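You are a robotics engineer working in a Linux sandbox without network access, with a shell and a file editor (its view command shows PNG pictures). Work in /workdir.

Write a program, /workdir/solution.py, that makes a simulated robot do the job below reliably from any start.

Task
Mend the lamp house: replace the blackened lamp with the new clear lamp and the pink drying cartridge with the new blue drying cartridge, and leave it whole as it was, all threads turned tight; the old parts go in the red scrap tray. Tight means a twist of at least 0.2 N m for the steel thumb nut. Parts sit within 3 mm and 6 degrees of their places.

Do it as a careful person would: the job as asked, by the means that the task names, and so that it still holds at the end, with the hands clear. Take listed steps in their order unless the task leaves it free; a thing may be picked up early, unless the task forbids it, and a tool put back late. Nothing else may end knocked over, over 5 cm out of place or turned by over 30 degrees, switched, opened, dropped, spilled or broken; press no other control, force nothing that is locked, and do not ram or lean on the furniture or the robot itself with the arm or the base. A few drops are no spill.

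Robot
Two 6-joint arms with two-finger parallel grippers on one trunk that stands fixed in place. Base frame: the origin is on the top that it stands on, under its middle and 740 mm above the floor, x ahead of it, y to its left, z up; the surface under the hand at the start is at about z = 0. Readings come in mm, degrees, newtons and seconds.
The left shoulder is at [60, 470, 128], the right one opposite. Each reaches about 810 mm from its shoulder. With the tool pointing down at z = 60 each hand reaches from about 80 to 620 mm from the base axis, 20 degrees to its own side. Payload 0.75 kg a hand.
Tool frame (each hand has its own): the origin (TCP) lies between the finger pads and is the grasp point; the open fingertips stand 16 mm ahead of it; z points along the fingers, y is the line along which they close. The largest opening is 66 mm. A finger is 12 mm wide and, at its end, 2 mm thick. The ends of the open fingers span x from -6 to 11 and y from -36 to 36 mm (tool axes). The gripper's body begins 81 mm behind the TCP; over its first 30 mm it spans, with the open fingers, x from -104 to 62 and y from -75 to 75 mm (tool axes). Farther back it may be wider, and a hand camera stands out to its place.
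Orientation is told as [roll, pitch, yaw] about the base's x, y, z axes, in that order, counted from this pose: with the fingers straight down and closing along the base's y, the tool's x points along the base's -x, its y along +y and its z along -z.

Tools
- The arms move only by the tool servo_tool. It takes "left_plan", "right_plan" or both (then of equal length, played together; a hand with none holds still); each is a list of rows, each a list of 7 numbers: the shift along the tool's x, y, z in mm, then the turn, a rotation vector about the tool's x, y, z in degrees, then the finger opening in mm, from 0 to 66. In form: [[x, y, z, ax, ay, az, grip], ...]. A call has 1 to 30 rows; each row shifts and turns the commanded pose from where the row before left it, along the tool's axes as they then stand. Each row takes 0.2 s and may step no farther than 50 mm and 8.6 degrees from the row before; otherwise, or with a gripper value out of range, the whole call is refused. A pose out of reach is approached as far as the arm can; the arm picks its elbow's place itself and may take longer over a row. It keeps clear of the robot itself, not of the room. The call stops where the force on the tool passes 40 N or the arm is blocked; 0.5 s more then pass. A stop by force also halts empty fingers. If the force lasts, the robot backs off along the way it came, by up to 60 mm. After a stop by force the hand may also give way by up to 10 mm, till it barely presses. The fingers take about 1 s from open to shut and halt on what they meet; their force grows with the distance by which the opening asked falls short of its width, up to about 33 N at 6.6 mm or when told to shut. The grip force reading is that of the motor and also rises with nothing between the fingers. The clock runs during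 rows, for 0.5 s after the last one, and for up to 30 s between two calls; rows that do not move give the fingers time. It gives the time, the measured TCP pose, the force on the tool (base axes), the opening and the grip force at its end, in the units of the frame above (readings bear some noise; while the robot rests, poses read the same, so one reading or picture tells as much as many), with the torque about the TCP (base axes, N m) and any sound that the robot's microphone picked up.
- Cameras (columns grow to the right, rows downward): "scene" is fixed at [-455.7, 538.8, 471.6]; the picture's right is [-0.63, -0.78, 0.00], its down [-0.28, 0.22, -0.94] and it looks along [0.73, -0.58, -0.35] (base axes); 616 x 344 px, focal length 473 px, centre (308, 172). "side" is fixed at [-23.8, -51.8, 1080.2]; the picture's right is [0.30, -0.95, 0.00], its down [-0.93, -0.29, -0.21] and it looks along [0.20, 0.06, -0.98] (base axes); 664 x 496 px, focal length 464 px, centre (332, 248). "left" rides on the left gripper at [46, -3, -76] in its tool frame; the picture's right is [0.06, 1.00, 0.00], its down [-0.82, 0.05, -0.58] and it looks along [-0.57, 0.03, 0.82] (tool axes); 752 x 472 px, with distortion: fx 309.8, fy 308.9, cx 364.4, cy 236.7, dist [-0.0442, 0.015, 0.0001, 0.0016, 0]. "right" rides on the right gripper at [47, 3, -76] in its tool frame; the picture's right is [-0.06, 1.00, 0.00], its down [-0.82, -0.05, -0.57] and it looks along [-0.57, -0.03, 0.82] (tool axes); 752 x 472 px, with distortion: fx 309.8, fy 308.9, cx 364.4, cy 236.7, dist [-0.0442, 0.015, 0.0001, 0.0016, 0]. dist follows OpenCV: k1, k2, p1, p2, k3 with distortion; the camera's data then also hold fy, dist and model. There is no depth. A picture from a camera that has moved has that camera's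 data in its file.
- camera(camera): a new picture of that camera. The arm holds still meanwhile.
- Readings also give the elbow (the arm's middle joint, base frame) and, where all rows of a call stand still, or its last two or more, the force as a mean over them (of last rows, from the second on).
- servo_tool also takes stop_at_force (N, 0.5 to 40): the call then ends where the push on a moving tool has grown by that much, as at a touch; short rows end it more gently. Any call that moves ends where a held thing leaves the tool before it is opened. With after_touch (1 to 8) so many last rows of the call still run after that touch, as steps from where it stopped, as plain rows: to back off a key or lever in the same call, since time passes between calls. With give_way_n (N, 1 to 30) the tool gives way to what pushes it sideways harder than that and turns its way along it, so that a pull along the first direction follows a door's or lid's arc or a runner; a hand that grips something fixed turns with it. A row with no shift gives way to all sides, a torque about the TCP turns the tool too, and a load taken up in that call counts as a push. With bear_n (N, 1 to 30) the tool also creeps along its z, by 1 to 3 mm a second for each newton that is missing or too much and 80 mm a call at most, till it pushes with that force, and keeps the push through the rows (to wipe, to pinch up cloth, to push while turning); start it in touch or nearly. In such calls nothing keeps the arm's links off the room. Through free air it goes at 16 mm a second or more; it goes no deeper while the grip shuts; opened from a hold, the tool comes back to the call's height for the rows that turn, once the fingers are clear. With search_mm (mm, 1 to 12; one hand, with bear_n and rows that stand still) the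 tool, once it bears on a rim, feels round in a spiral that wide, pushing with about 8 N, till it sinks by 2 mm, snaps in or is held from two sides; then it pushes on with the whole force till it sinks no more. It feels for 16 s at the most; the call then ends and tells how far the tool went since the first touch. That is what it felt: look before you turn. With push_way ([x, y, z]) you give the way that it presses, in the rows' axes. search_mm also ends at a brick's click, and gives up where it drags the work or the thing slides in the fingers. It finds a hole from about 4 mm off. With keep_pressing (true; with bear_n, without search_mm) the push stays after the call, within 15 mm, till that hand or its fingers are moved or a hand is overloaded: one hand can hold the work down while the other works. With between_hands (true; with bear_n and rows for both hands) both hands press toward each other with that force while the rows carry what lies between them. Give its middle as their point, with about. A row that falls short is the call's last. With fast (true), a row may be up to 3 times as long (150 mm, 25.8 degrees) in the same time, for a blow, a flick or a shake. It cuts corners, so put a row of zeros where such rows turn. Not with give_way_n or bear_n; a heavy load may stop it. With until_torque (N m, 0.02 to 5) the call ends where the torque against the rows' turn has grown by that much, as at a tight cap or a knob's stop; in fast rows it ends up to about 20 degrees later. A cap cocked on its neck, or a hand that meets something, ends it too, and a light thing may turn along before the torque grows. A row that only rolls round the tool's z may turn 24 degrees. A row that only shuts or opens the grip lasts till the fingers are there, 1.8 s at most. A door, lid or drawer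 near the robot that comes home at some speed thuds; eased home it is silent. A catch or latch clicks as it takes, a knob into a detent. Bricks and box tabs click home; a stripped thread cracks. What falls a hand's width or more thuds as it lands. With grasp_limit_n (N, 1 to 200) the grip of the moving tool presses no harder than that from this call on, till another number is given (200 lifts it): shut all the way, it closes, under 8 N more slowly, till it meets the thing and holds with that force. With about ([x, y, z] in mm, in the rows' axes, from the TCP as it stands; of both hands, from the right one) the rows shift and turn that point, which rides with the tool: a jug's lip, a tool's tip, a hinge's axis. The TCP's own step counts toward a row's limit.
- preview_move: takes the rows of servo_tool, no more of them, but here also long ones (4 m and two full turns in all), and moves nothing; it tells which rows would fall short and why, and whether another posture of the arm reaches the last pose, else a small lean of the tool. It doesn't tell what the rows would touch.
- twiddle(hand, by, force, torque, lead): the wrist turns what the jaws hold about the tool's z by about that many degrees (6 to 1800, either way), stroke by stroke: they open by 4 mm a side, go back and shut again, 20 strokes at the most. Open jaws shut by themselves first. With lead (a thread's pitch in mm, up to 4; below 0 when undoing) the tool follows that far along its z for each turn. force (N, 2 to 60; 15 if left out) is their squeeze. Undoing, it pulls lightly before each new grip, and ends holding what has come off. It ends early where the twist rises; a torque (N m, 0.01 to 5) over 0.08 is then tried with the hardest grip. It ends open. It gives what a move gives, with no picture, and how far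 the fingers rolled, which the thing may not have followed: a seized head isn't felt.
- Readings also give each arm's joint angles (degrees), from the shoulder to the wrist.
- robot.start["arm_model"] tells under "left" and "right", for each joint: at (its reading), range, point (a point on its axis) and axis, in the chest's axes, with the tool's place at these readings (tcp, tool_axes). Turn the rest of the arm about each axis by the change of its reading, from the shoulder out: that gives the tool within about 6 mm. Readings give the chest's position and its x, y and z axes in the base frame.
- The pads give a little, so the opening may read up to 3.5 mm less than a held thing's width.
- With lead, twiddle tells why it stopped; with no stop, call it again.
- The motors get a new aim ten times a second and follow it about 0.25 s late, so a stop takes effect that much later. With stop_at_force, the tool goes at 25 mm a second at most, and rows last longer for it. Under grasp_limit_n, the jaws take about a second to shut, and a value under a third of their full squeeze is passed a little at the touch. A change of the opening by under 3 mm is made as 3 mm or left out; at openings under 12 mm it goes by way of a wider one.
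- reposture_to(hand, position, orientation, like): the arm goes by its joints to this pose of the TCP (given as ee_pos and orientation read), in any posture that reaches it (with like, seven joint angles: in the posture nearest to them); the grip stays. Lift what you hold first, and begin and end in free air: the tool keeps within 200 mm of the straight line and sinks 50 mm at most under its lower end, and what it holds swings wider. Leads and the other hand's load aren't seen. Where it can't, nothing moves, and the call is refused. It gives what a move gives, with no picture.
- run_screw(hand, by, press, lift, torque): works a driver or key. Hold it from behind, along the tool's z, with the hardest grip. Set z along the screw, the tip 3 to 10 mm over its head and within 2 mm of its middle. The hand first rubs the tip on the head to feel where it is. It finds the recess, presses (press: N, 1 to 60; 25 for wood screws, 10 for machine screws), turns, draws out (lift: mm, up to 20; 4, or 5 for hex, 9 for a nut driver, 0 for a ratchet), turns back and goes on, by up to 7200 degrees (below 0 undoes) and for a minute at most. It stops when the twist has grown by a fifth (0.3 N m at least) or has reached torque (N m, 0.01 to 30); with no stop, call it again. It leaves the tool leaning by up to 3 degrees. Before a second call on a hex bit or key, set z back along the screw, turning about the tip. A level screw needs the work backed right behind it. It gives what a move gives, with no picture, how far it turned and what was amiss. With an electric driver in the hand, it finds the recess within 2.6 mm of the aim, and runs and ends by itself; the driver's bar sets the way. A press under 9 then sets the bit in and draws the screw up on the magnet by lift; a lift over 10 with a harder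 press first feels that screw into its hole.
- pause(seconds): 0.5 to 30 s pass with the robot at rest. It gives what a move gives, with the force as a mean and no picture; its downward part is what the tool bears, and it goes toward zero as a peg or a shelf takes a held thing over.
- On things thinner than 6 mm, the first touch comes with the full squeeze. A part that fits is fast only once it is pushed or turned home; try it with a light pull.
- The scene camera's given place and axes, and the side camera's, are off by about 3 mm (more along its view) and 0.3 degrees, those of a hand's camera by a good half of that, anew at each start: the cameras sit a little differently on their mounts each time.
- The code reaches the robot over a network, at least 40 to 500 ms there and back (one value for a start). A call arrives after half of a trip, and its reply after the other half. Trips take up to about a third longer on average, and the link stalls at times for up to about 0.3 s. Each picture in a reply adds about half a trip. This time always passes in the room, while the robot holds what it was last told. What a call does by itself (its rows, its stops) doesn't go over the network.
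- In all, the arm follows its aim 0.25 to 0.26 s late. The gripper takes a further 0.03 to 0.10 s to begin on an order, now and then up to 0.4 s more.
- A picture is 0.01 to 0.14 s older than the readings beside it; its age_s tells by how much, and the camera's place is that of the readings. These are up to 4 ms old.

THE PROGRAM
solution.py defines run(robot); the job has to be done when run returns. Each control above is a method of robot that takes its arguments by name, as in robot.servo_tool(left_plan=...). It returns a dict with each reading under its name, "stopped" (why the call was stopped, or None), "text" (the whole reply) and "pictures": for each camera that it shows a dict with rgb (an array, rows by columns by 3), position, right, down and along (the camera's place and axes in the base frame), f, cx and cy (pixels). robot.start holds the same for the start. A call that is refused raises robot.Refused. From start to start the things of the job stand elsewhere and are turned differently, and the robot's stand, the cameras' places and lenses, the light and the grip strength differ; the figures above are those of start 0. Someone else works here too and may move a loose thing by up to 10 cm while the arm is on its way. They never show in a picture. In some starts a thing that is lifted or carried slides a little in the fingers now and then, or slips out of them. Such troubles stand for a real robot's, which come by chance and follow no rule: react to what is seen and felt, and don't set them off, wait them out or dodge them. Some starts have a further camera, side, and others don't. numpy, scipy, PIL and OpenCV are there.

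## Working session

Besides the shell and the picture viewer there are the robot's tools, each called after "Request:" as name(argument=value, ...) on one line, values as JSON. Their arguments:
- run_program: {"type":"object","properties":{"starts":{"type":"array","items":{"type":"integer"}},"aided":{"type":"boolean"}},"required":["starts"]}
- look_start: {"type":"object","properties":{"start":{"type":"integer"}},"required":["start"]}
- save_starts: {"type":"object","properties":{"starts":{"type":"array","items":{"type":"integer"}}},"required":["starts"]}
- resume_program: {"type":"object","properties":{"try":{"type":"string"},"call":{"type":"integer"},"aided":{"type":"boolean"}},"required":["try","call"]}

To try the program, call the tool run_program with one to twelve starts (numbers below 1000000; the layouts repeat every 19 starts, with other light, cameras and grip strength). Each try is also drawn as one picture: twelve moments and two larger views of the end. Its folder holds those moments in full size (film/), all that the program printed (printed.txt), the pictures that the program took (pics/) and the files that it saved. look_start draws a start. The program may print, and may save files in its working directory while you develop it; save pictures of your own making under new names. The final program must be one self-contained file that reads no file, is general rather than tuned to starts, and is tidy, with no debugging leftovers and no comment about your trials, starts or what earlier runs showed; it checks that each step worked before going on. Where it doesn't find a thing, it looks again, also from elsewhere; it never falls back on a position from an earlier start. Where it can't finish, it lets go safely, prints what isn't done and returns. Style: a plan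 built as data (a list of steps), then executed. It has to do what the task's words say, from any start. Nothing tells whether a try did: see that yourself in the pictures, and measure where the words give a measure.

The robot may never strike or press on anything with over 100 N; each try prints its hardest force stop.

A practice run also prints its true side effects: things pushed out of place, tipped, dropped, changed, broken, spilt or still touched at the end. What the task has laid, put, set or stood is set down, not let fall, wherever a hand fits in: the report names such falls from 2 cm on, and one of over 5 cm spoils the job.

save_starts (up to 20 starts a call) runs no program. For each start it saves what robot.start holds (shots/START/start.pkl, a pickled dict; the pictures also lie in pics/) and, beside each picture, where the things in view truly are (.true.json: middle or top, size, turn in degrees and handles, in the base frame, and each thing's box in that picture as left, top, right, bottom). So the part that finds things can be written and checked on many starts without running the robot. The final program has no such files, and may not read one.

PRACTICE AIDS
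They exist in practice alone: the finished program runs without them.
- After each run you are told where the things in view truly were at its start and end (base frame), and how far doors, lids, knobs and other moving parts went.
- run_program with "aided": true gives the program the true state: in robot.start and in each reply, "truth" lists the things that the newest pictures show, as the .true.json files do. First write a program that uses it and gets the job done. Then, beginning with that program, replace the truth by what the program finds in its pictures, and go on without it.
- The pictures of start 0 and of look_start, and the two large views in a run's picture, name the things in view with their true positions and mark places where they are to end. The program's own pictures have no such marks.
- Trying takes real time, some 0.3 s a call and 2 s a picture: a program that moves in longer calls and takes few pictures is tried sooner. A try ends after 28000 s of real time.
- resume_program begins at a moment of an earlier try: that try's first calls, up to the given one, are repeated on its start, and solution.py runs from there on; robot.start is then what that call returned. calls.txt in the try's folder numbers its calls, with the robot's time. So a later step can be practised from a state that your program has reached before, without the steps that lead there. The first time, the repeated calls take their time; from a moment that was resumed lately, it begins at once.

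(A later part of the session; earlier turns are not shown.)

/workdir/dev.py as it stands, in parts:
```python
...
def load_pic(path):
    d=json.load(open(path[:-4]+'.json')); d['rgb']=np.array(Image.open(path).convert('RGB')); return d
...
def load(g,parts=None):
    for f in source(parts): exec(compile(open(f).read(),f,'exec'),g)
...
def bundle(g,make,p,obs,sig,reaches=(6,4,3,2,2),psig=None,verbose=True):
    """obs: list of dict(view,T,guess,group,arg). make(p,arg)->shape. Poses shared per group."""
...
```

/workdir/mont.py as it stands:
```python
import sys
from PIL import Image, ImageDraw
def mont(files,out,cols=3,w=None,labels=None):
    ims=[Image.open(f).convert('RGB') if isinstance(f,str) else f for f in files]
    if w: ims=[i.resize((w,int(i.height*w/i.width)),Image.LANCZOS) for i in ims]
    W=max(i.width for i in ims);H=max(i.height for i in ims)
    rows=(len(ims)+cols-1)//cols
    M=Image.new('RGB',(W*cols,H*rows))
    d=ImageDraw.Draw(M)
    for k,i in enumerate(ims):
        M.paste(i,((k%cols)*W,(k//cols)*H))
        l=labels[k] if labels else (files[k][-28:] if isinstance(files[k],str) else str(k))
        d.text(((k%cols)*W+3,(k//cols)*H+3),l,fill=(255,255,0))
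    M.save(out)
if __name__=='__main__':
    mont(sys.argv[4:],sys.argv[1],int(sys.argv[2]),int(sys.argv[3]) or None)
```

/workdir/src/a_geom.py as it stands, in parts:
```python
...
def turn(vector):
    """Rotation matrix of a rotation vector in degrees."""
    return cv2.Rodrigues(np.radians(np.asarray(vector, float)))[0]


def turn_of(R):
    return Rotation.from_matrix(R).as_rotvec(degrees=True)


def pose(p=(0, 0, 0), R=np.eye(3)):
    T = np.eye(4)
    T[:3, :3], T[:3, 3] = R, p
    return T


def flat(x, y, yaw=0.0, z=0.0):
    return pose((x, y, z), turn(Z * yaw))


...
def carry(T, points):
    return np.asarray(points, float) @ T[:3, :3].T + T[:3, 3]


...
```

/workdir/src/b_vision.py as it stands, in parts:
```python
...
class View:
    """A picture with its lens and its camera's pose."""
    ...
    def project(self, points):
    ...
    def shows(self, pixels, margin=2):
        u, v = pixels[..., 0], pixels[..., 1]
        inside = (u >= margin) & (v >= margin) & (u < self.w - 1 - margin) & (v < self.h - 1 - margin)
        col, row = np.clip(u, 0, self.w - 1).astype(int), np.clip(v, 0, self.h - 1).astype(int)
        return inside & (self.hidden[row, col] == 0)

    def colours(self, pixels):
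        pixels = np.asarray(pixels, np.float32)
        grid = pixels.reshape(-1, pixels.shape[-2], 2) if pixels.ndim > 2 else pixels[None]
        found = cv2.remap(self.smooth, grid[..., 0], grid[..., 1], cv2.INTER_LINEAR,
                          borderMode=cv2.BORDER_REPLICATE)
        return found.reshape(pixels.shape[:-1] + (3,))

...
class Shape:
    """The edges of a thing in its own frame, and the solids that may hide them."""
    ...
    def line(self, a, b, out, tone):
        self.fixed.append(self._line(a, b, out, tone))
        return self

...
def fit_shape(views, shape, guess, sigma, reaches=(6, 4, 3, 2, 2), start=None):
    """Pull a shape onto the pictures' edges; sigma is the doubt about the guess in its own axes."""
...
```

View /workdir/v/a.png

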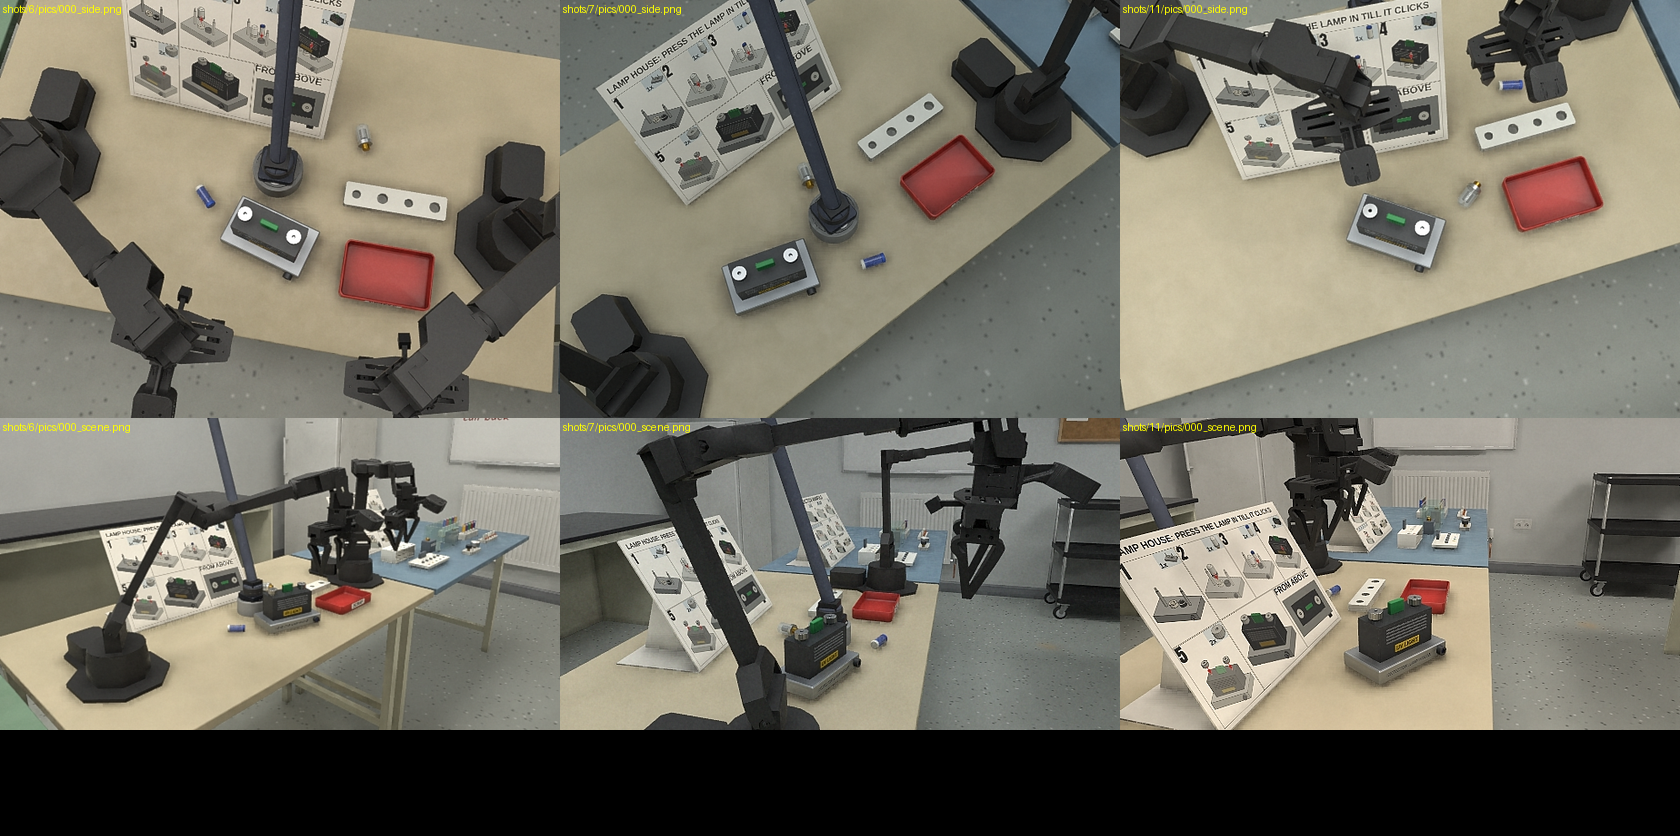

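```bash
cd /workdir && cat >> dev.py <<'E'
def shot(s,cam): return load_pic(f'/workdir/shots/{s}/pics/000_{cam}.png')
def truths(s):
    t={}
    for f in glob.glob(f'/workdir/shots/{s}/pics/*.true.json'):
        for x in json.load(open(f))['things']:
            c=x.get('centre') or x.get('top')
            if c[1]>-800 and c[1]<800: t.setdefault(x['name'],dict(x,centre=c))
    return t
def wire(view,segs,im=None,scale=2,col=(255,0,0)):
    if im is None: im=cv2.resize(view.rgb,None,fx=scale,fy=scale,interpolation=cv2.INTER_CUBIC)
    for a,b in segs:
        p=(view.project(np.linspace(a,b,8))+.5)*scale-.5
        cv2.polylines(im,[np.round(p).astype(np.int32)],False,col,1)
    return im
E
cat > t1.py <<'E'
from exp import *
def board(p,arg=None):
    w,yb,zb,yt,zt=p
    a,b,c,d=(-w,yb,zb),(w,yb,zb),(w,yt,zt),(-w,yt,zt)
    return Shape(6).line(a,b,(0,-1,-1),'cool').line(b,c,X,'any').line(c,d,(0,1,1),'any').line(d,a,-X,'any')
obs=[]
for s in (0,1,2,3,4,5,8,9,10,12,13,14):
    t=truths(s)['leaflet']; G=flat(*t['centre'][:2],t['yaw'])
    for c in('scene','side'):
        obs.append(dict(view=View(shot(s,c)),T=G,guess=G,group=(s,c)))
p,Ts=bundle(globals(),board,[210,-96,1,40,265],obs,[3,3,3,.3,.3,.6],reaches=(10,8,6,4,3,2),psig=[5,10,3,20,5])
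# rectified front of the board
ims=[]
for o in obs[1::2][:3]:
    w,yb,zb,yt,zt=p; L=np.hypot(yt-yb,zt-zb)
    a,b=np.meshgrid(np.arange(-230,230,1.),np.arange(L+20,-20,-1.))
    P=np.stack([a,yb+b/L*(yt-yb),zb+b/L*(zt-zb)],-1)
    px=o['view'].project(carry(Ts[o['group']],P)).astype(np.float32)
    ims.append(Image.fromarray(cv2.remap(o['view'].rgb,px[...,0],px[...,1],cv2.INTER_CUBIC)))
print(L)
for s,c in((0,'scene'),(0,'side'),(7,'scene'),(6,'side'),(6,'scene'),(7,'side')):
    v=View(shot(s,c)); segs=[]
    for lean,col in((15,(255,0,0)),(20,(0,255,0))):
        pass
    im=None
    for lean,col in((10,(255,0,0)),(20,(0,255,0))):
        im=wire(v,[((0,0,60),(-np.tan(np.radians(lean))*600,0,660))],im,1,col)
    ims.append(Image.fromarray(im).resize((460,int(460*v.h/v.w))))
mont(ims,'v/a.png',3)
E
python3 t1.py
```

```text
10 [209.94 -95.77   0.92  41.68 265.32] 0.28
8 [210.34 -95.75   0.57  43.37 265.22] 0.58
6 [210.57 -96.12   0.61  44.33 264.95] 0.7
4 [210.74 -96.63   0.82  44.98 264.69] 0.78
3 [210.76 -96.99   1.09  45.38 264.7 ] 0.81
2 [210.57 -97.43   1.61  45.5  265.02] 0.83
sd [0.24 0.8  0.93 0.94 0.79]
299.69330555218966
```

View /workdir/v/a.png

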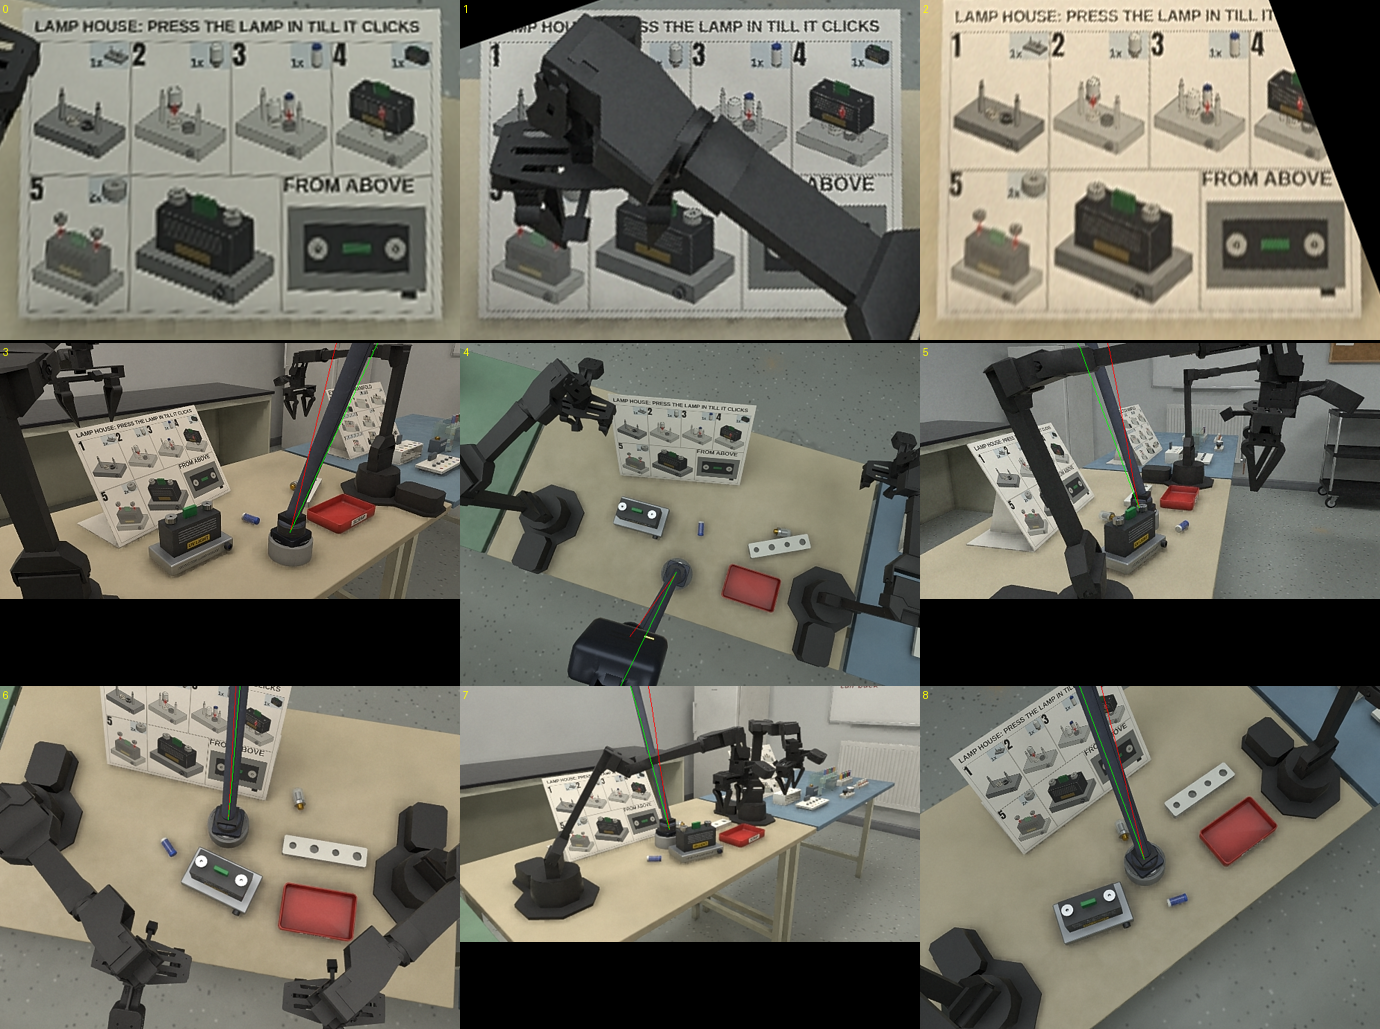

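```bash
cd /workdir && cat > t1.py <<'E'
from exp import *
G=pose((0,0,70),turn(Y*-17.5))
vs=[View(shot(s,c)) for s in (0,2,3,5,6,7,9,12) for c in('scene','side')]
for r in (17,20,23,26):
    f=fit_shape(vs,Shape(8).rod(0,0,30,330,r,'dark'),G,[8,3,.01,1,3,.01],(8,6,4,3,2,2)); print(r,round(f.share,2),f.T[:3,3],turn_of(f.T[:3,:3]))
def uvl(c):
    c=np.log(np.maximum(c,1)+4); return np.stack([c[...,0]-c[...,1],c[...,2]-c[...,1],c[...,1]],-1)
def table(v):
    x,y=np.meshgrid(np.arange(-100,500,8.),np.arange(-350,350,8.)); px=v.project(np.c_[x.ravel(),y.ravel(),0*x.ravel()]); px=px[v.shows(px)]
    c=uvl(v.colours(px)); warm=c[:,0]-c[:,1]; k=(c[:,2]>4.4)&(c[:,0]<.25)&(warm>0); c=c[k]
    d=np.linalg.norm((c[::8,None]-c[None])/[.02,.03,.15],axis=-1); m=c[::8][np.argmax((d<1).sum(1))]
    return m
S={}
def add(k,v,m,P):
    px=v.project(np.atleast_2d(P)); px=px[v.shows(px)]
    if len(px): S.setdefault((k,cam),[]).append(uvl(v.colours(px))-m)
for s in range(39):
    t=truths(s)
    for cam in('scene','side'):
        v=View(shot(s,cam)); m=table(v); S.setdefault(('T',cam),[]).append(m[None])
        H=flat(*t['lamp hood']['centre'][:2],t['lamp hood']['yaw'])
        add('hoodtop',v,m,carry(H,[(28,18,96),(-28,-18,96),(0,-20,96)])); add('hoodside',v,m,carry(H,[(0,0,65)])); add('handle',v,m,carry(H,[(0,0,116),(8,0,116)])); add('nut',v,m,carry(H,[(56,0,112),(-56,0,112)]))
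        add('basetop',v,m,carry(H,[(76,-40,30),(-76,-40,30),(0,-42,30)])); add('baseside',v,m,carry(H,[(30,-50,8),(-60,-50,8)]))
        add('ground',v,m,carry(H,[(30,-70,0),(-60,-70,0),(105,0,0),(-105,0,0)]))
        if 'spares holder' in t:
            x=t['spares holder']; K=flat(*x['centre'][:2],x['yaw']); add('holder',v,m,carry(K,[(0,0,19),(52,0,19),(-52,0,19)]));add('hole',v,m,carry(K,[(26+52,0,19),(-26,0,19)]))
        if 'lamp scrap' in t:
            x=t['lamp scrap']; K=flat(*x['centre'][:2],x['yaw']); add('tray',v,m,carry(K,[(0,0,15),(60,30,20),(-60,-30,20)]))
        if 'leaflet' in t:
            x=t['leaflet']; K=flat(*x['centre'][:2],x['yaw']); B=lambda a,b:(a,-97+b*142.5/300,1+b*264/300)
            add('paper',v,m,carry(K,[B(-170,240),B(-80,250),B(100,145),B(-150,20),B(20,245)])); add('print',v,m,carry(K,[B(-20,75),B(125,88)]))
        for n,L,z in(('clear lamp',56,14),('blue drying cartridge',48,10)):
            if n in t:
                x=t[n]; K=flat(*x['centre'][:2],x['yaw'],z)
                for a in(-22,-12,0,12,20): add(n[:5]+str(a),v,m,carry(K,[(a,0,0)]))
for k in sorted(S):
    c=np.vstack(S[k]); print(k,' | '.join(' '.join('%5.2f'%x for x in np.percentile(c[:,i],[12,50,88])) for i in range(3)))
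E
python3 t1.py
```

```text
17 0.33 [ 4.84  0.39 71.53] [  0.19 -17.93   0.03]
20 0.26 [ 3.72 -2.23 71.17] [ -0.03 -18.71  -0.  ]
23 0.25 [ 0.81 -3.2  70.24] [  0.11 -19.18   0.02]
26 0.28 [-1.07 -5.08 69.66] [  1.   -18.04   0.15]
('T', 'scene')  0.02  0.05  0.08 | -0.19 -0.16 -0.13 |  5.02  5.10  5.19
('T', 'side')  0.03  0.05  0.08 | -0.21 -0.17 -0.15 |  4.92  4.99  5.08
('baseside', 'scene') -0.05 -0.02  0.00 | -0.01  0.03  0.13 | -0.92 -0.60 -0.43
('baseside', 'side') -0.04 -0.01 -0.00 |  0.01  0.02  0.08 | -0.59 -0.45 -0.31
('basetop', 'scene') -0.09 -0.08 -0.03 |  0.08  0.16  0.18 | -0.69 -0.29 -0.09
('basetop', 'side') -0.09 -0.08 -0.08 |  0.17  0.18  0.19 |  0.01  0.12  0.19
('blue -12', 'scene') -0.23 -0.15 -0.06 |  0.25  0.48  0.62 | -1.03 -0.67 -0.42
('blue -12', 'side') -0.21 -0.15 -0.12 |  0.43  0.49  0.60 | -0.61 -0.29 -0.17
('blue -22', 'scene') -0.25 -0.13 -0.05 |  0.23  0.44  0.66 | -1.15 -0.86 -0.49
('blue -22', 'side') -0.30 -0.22 -0.17 |  0.50  0.61  0.70 | -0.69 -0.53 -0.37
('blue 0', 'scene') -0.19 -0.14 -0.06 |  0.14  0.46  0.55 | -0.97 -0.70 -0.36
('blue 0', 'side') -0.20 -0.15 -0.12 |  0.43  0.49  0.60 | -0.58 -0.32 -0.19
('blue 12', 'scene') -0.19 -0.12 -0.03 |  0.05  0.42  0.54 | -0.81 -0.63 -0.01
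('blue 12', 'side') -0.19 -0.14 -0.11 |  0.35  0.47  0.57 | -0.53 -0.28 -0.13
('blue 20', 'scene') -0.16 -0.05 -0.02 |  0.03  0.12  0.48 | -0.71 -0.39 -0.11
('blue 20', 'side') -0.08 -0.06 -0.04 |  0.07  0.16  0.26 | -0.17  0.13  0.24
('clear-12', 'scene') -0.08 -0.05  0.01 |  0.00  0.10  0.17 | -1.13 -0.39 -0.05
('clear-12', 'side') -0.07 -0.05 -0.02 |  0.05  0.09  0.12 | -0.31 -0.19 -0.14
('clear-22', 'scene') -0.07 -0.04  0.00 | -0.02  0.08  0.16 | -1.09 -0.32  0.01
('clear-22', 'side') -0.01  0.00  0.01 | -0.02 -0.00  0.02 | -0.28 -0.15 -0.06
('clear0', 'scene') -0.08 -0.06  0.07 | -0.07  0.12  0.15 | -1.02 -0.32  0.02
('clear0', 'side') -0.08 -0.07 -0.07 |  0.14  0.15  0.15 | -0.16  0.03  0.16
('clear12', 'scene') -0.07 -0.05  0.03 | -0.03  0.12  0.15 | -0.87 -0.15  0.16
('clear12', 'side') -0.07 -0.05 -0.03 |  0.06  0.09  0.13 | -0.21 -0.12 -0.04
('clear20', 'scene') -0.07 -0.05  0.02 | -0.01  0.10  0.15 | -1.03 -0.09  0.16
('clear20', 'side') -0.01  0.00  0.01 | -0.01  0.00  0.03 | -0.27 -0.12 -0.06
('ground', 'scene') -0.07 -0.00  0.01 | -0.02 -0.00  0.15 | -1.09 -0.13 -0.01
('ground', 'side') -0.01 -0.00  0.01 | -0.01 -0.00  0.01 | -0.18 -0.07  0.01
('handle', 'scene') -1.05 -0.78 -0.43 | -0.46 -0.35 -0.15 | -0.83 -0.46 -0.06
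('handle', 'side') -0.74 -0.66 -0.60 | -0.28 -0.24 -0.21 | -0.15 -0.05 -0.01
('holder', 'scene') -0.07 -0.06 -0.05 |  0.10  0.12  0.15 | -1.03  0.26  0.33
('holder', 'side') -0.06 -0.06 -0.06 |  0.11  0.12  0.12 |  0.24  0.28  0.33
('hole', 'scene') -0.10 -0.06 -0.05 |  0.08  0.11  0.21 | -1.13 -0.49  0.11
('hole', 'side') -0.06 -0.06 -0.05 |  0.11  0.12  0.13 | -0.47 -0.39 -0.30
('hoodside', 'scene') -0.09 -0.07 -0.04 |  0.09  0.13  0.15 | -1.23 -1.02 -0.89
('hoodside', 'side') -0.49 -0.11 -0.08 | -0.15  0.15  0.17 | -0.88 -0.83 -0.72
('hoodtop', 'scene') -0.79 -0.10 -0.06 | -0.36  0.15  0.18 | -1.06 -0.87 -0.67
('hoodtop', 'side') -0.09 -0.08 -0.07 |  0.16  0.17  0.18 | -0.73 -0.65 -0.59
('nut', 'scene') -0.08 -0.05 -0.02 |  0.04  0.11  0.15 | -0.43 -0.20 -0.01
('nut', 'side') -0.08 -0.07 -0.05 |  0.15  0.17  0.18 |  0.26  0.46  0.55
('paper', 'scene') -0.05 -0.04 -0.03 |  0.08  0.10  0.12 | -1.02  0.17  0.27
('paper', 'side') -0.06 -0.04 -0.03 |  0.09  0.10  0.12 | -0.79  0.13  0.25
('print', 'scene') -0.08 -0.06 -0.04 |  0.09  0.14  0.16 | -1.18 -1.07 -0.95
('print', 'side') -0.07 -0.06 -0.05 |  0.12  0.14  0.16 | -1.22 -1.10 -0.99
('tray', 'scene')  0.70  0.89  1.01 |  0.04  0.08  0.12 | -1.31 -0.94 -0.76
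('tray', 'side')  0.57  0.65  0.74 |  0.11  0.12  0.13 | -0.88 -0.69 -0.57
```

```bash
cd /workdir && ls runs | tail -5; ls runs/018*/pics | grep png | tr '\n' ' '; ls runs/017*/pics | grep png | wc -l; ls runs/019*/pics | grep png | tr '\n' ' '
```

```text
015_start15
016_start15
017_start15
018_start15
019_start15
314_left.png 320_left.png 324_left.png 327_left.png 330_left.png 332_left.png 334_left.png 336_left.png 338_left.png 340_left.png 342_left.png 344_left.png 346_left.png 348_left.png 350_left.png 352_left.png 354_left.png 360_left.png 365_left.png 367_left.png 369_left.png 371_left.png 373_left.png 375_left.png 377_left.png 379_left.png 387_left.png 393_left.png 396_left.png 398_left.png 400_left.png 402_left.png 404_left.png 406_left.png 408_left.png 410_left.png 412_left.png 414_left.png 417_left.png 419_left.png 421_left.png 428_left.png 434_left.png 436_left.png 438_left.png 440_left.png 442_left.png 444_left.png 447_left.png 449_left.png 451_left.png 453_left.png 455_left.png 457_left.png 459_left.png 461_left.png 18
000_left.png 000_right.png 000_scene.png 000_side.png 002_left.png 005_right.png 007_right.png 010_right.png 014_right.png 017_right.png 019_right.png 022_right.png 025_right.png 027_right.png 030_right.png 032_right.png 034_right.png 037_right.png 039_right.png 042_right.png 044_right.png 046_right.png 049_right.png 051_right.png 054_right.png 056_right.png 
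```

```bash
cd /workdir && P=runs/018_start15/pics; Q=runs/019_start15/pics; python3 mont.py v/a.png 3 600 $P/314_left.png $P/327_left.png $P/350_left.png $P/387_left.png $P/417_left.png $Q/022_right.png $Q/034_right.png $Q/049_right.png $Q/005_right.png
```

```text
(no output)
```

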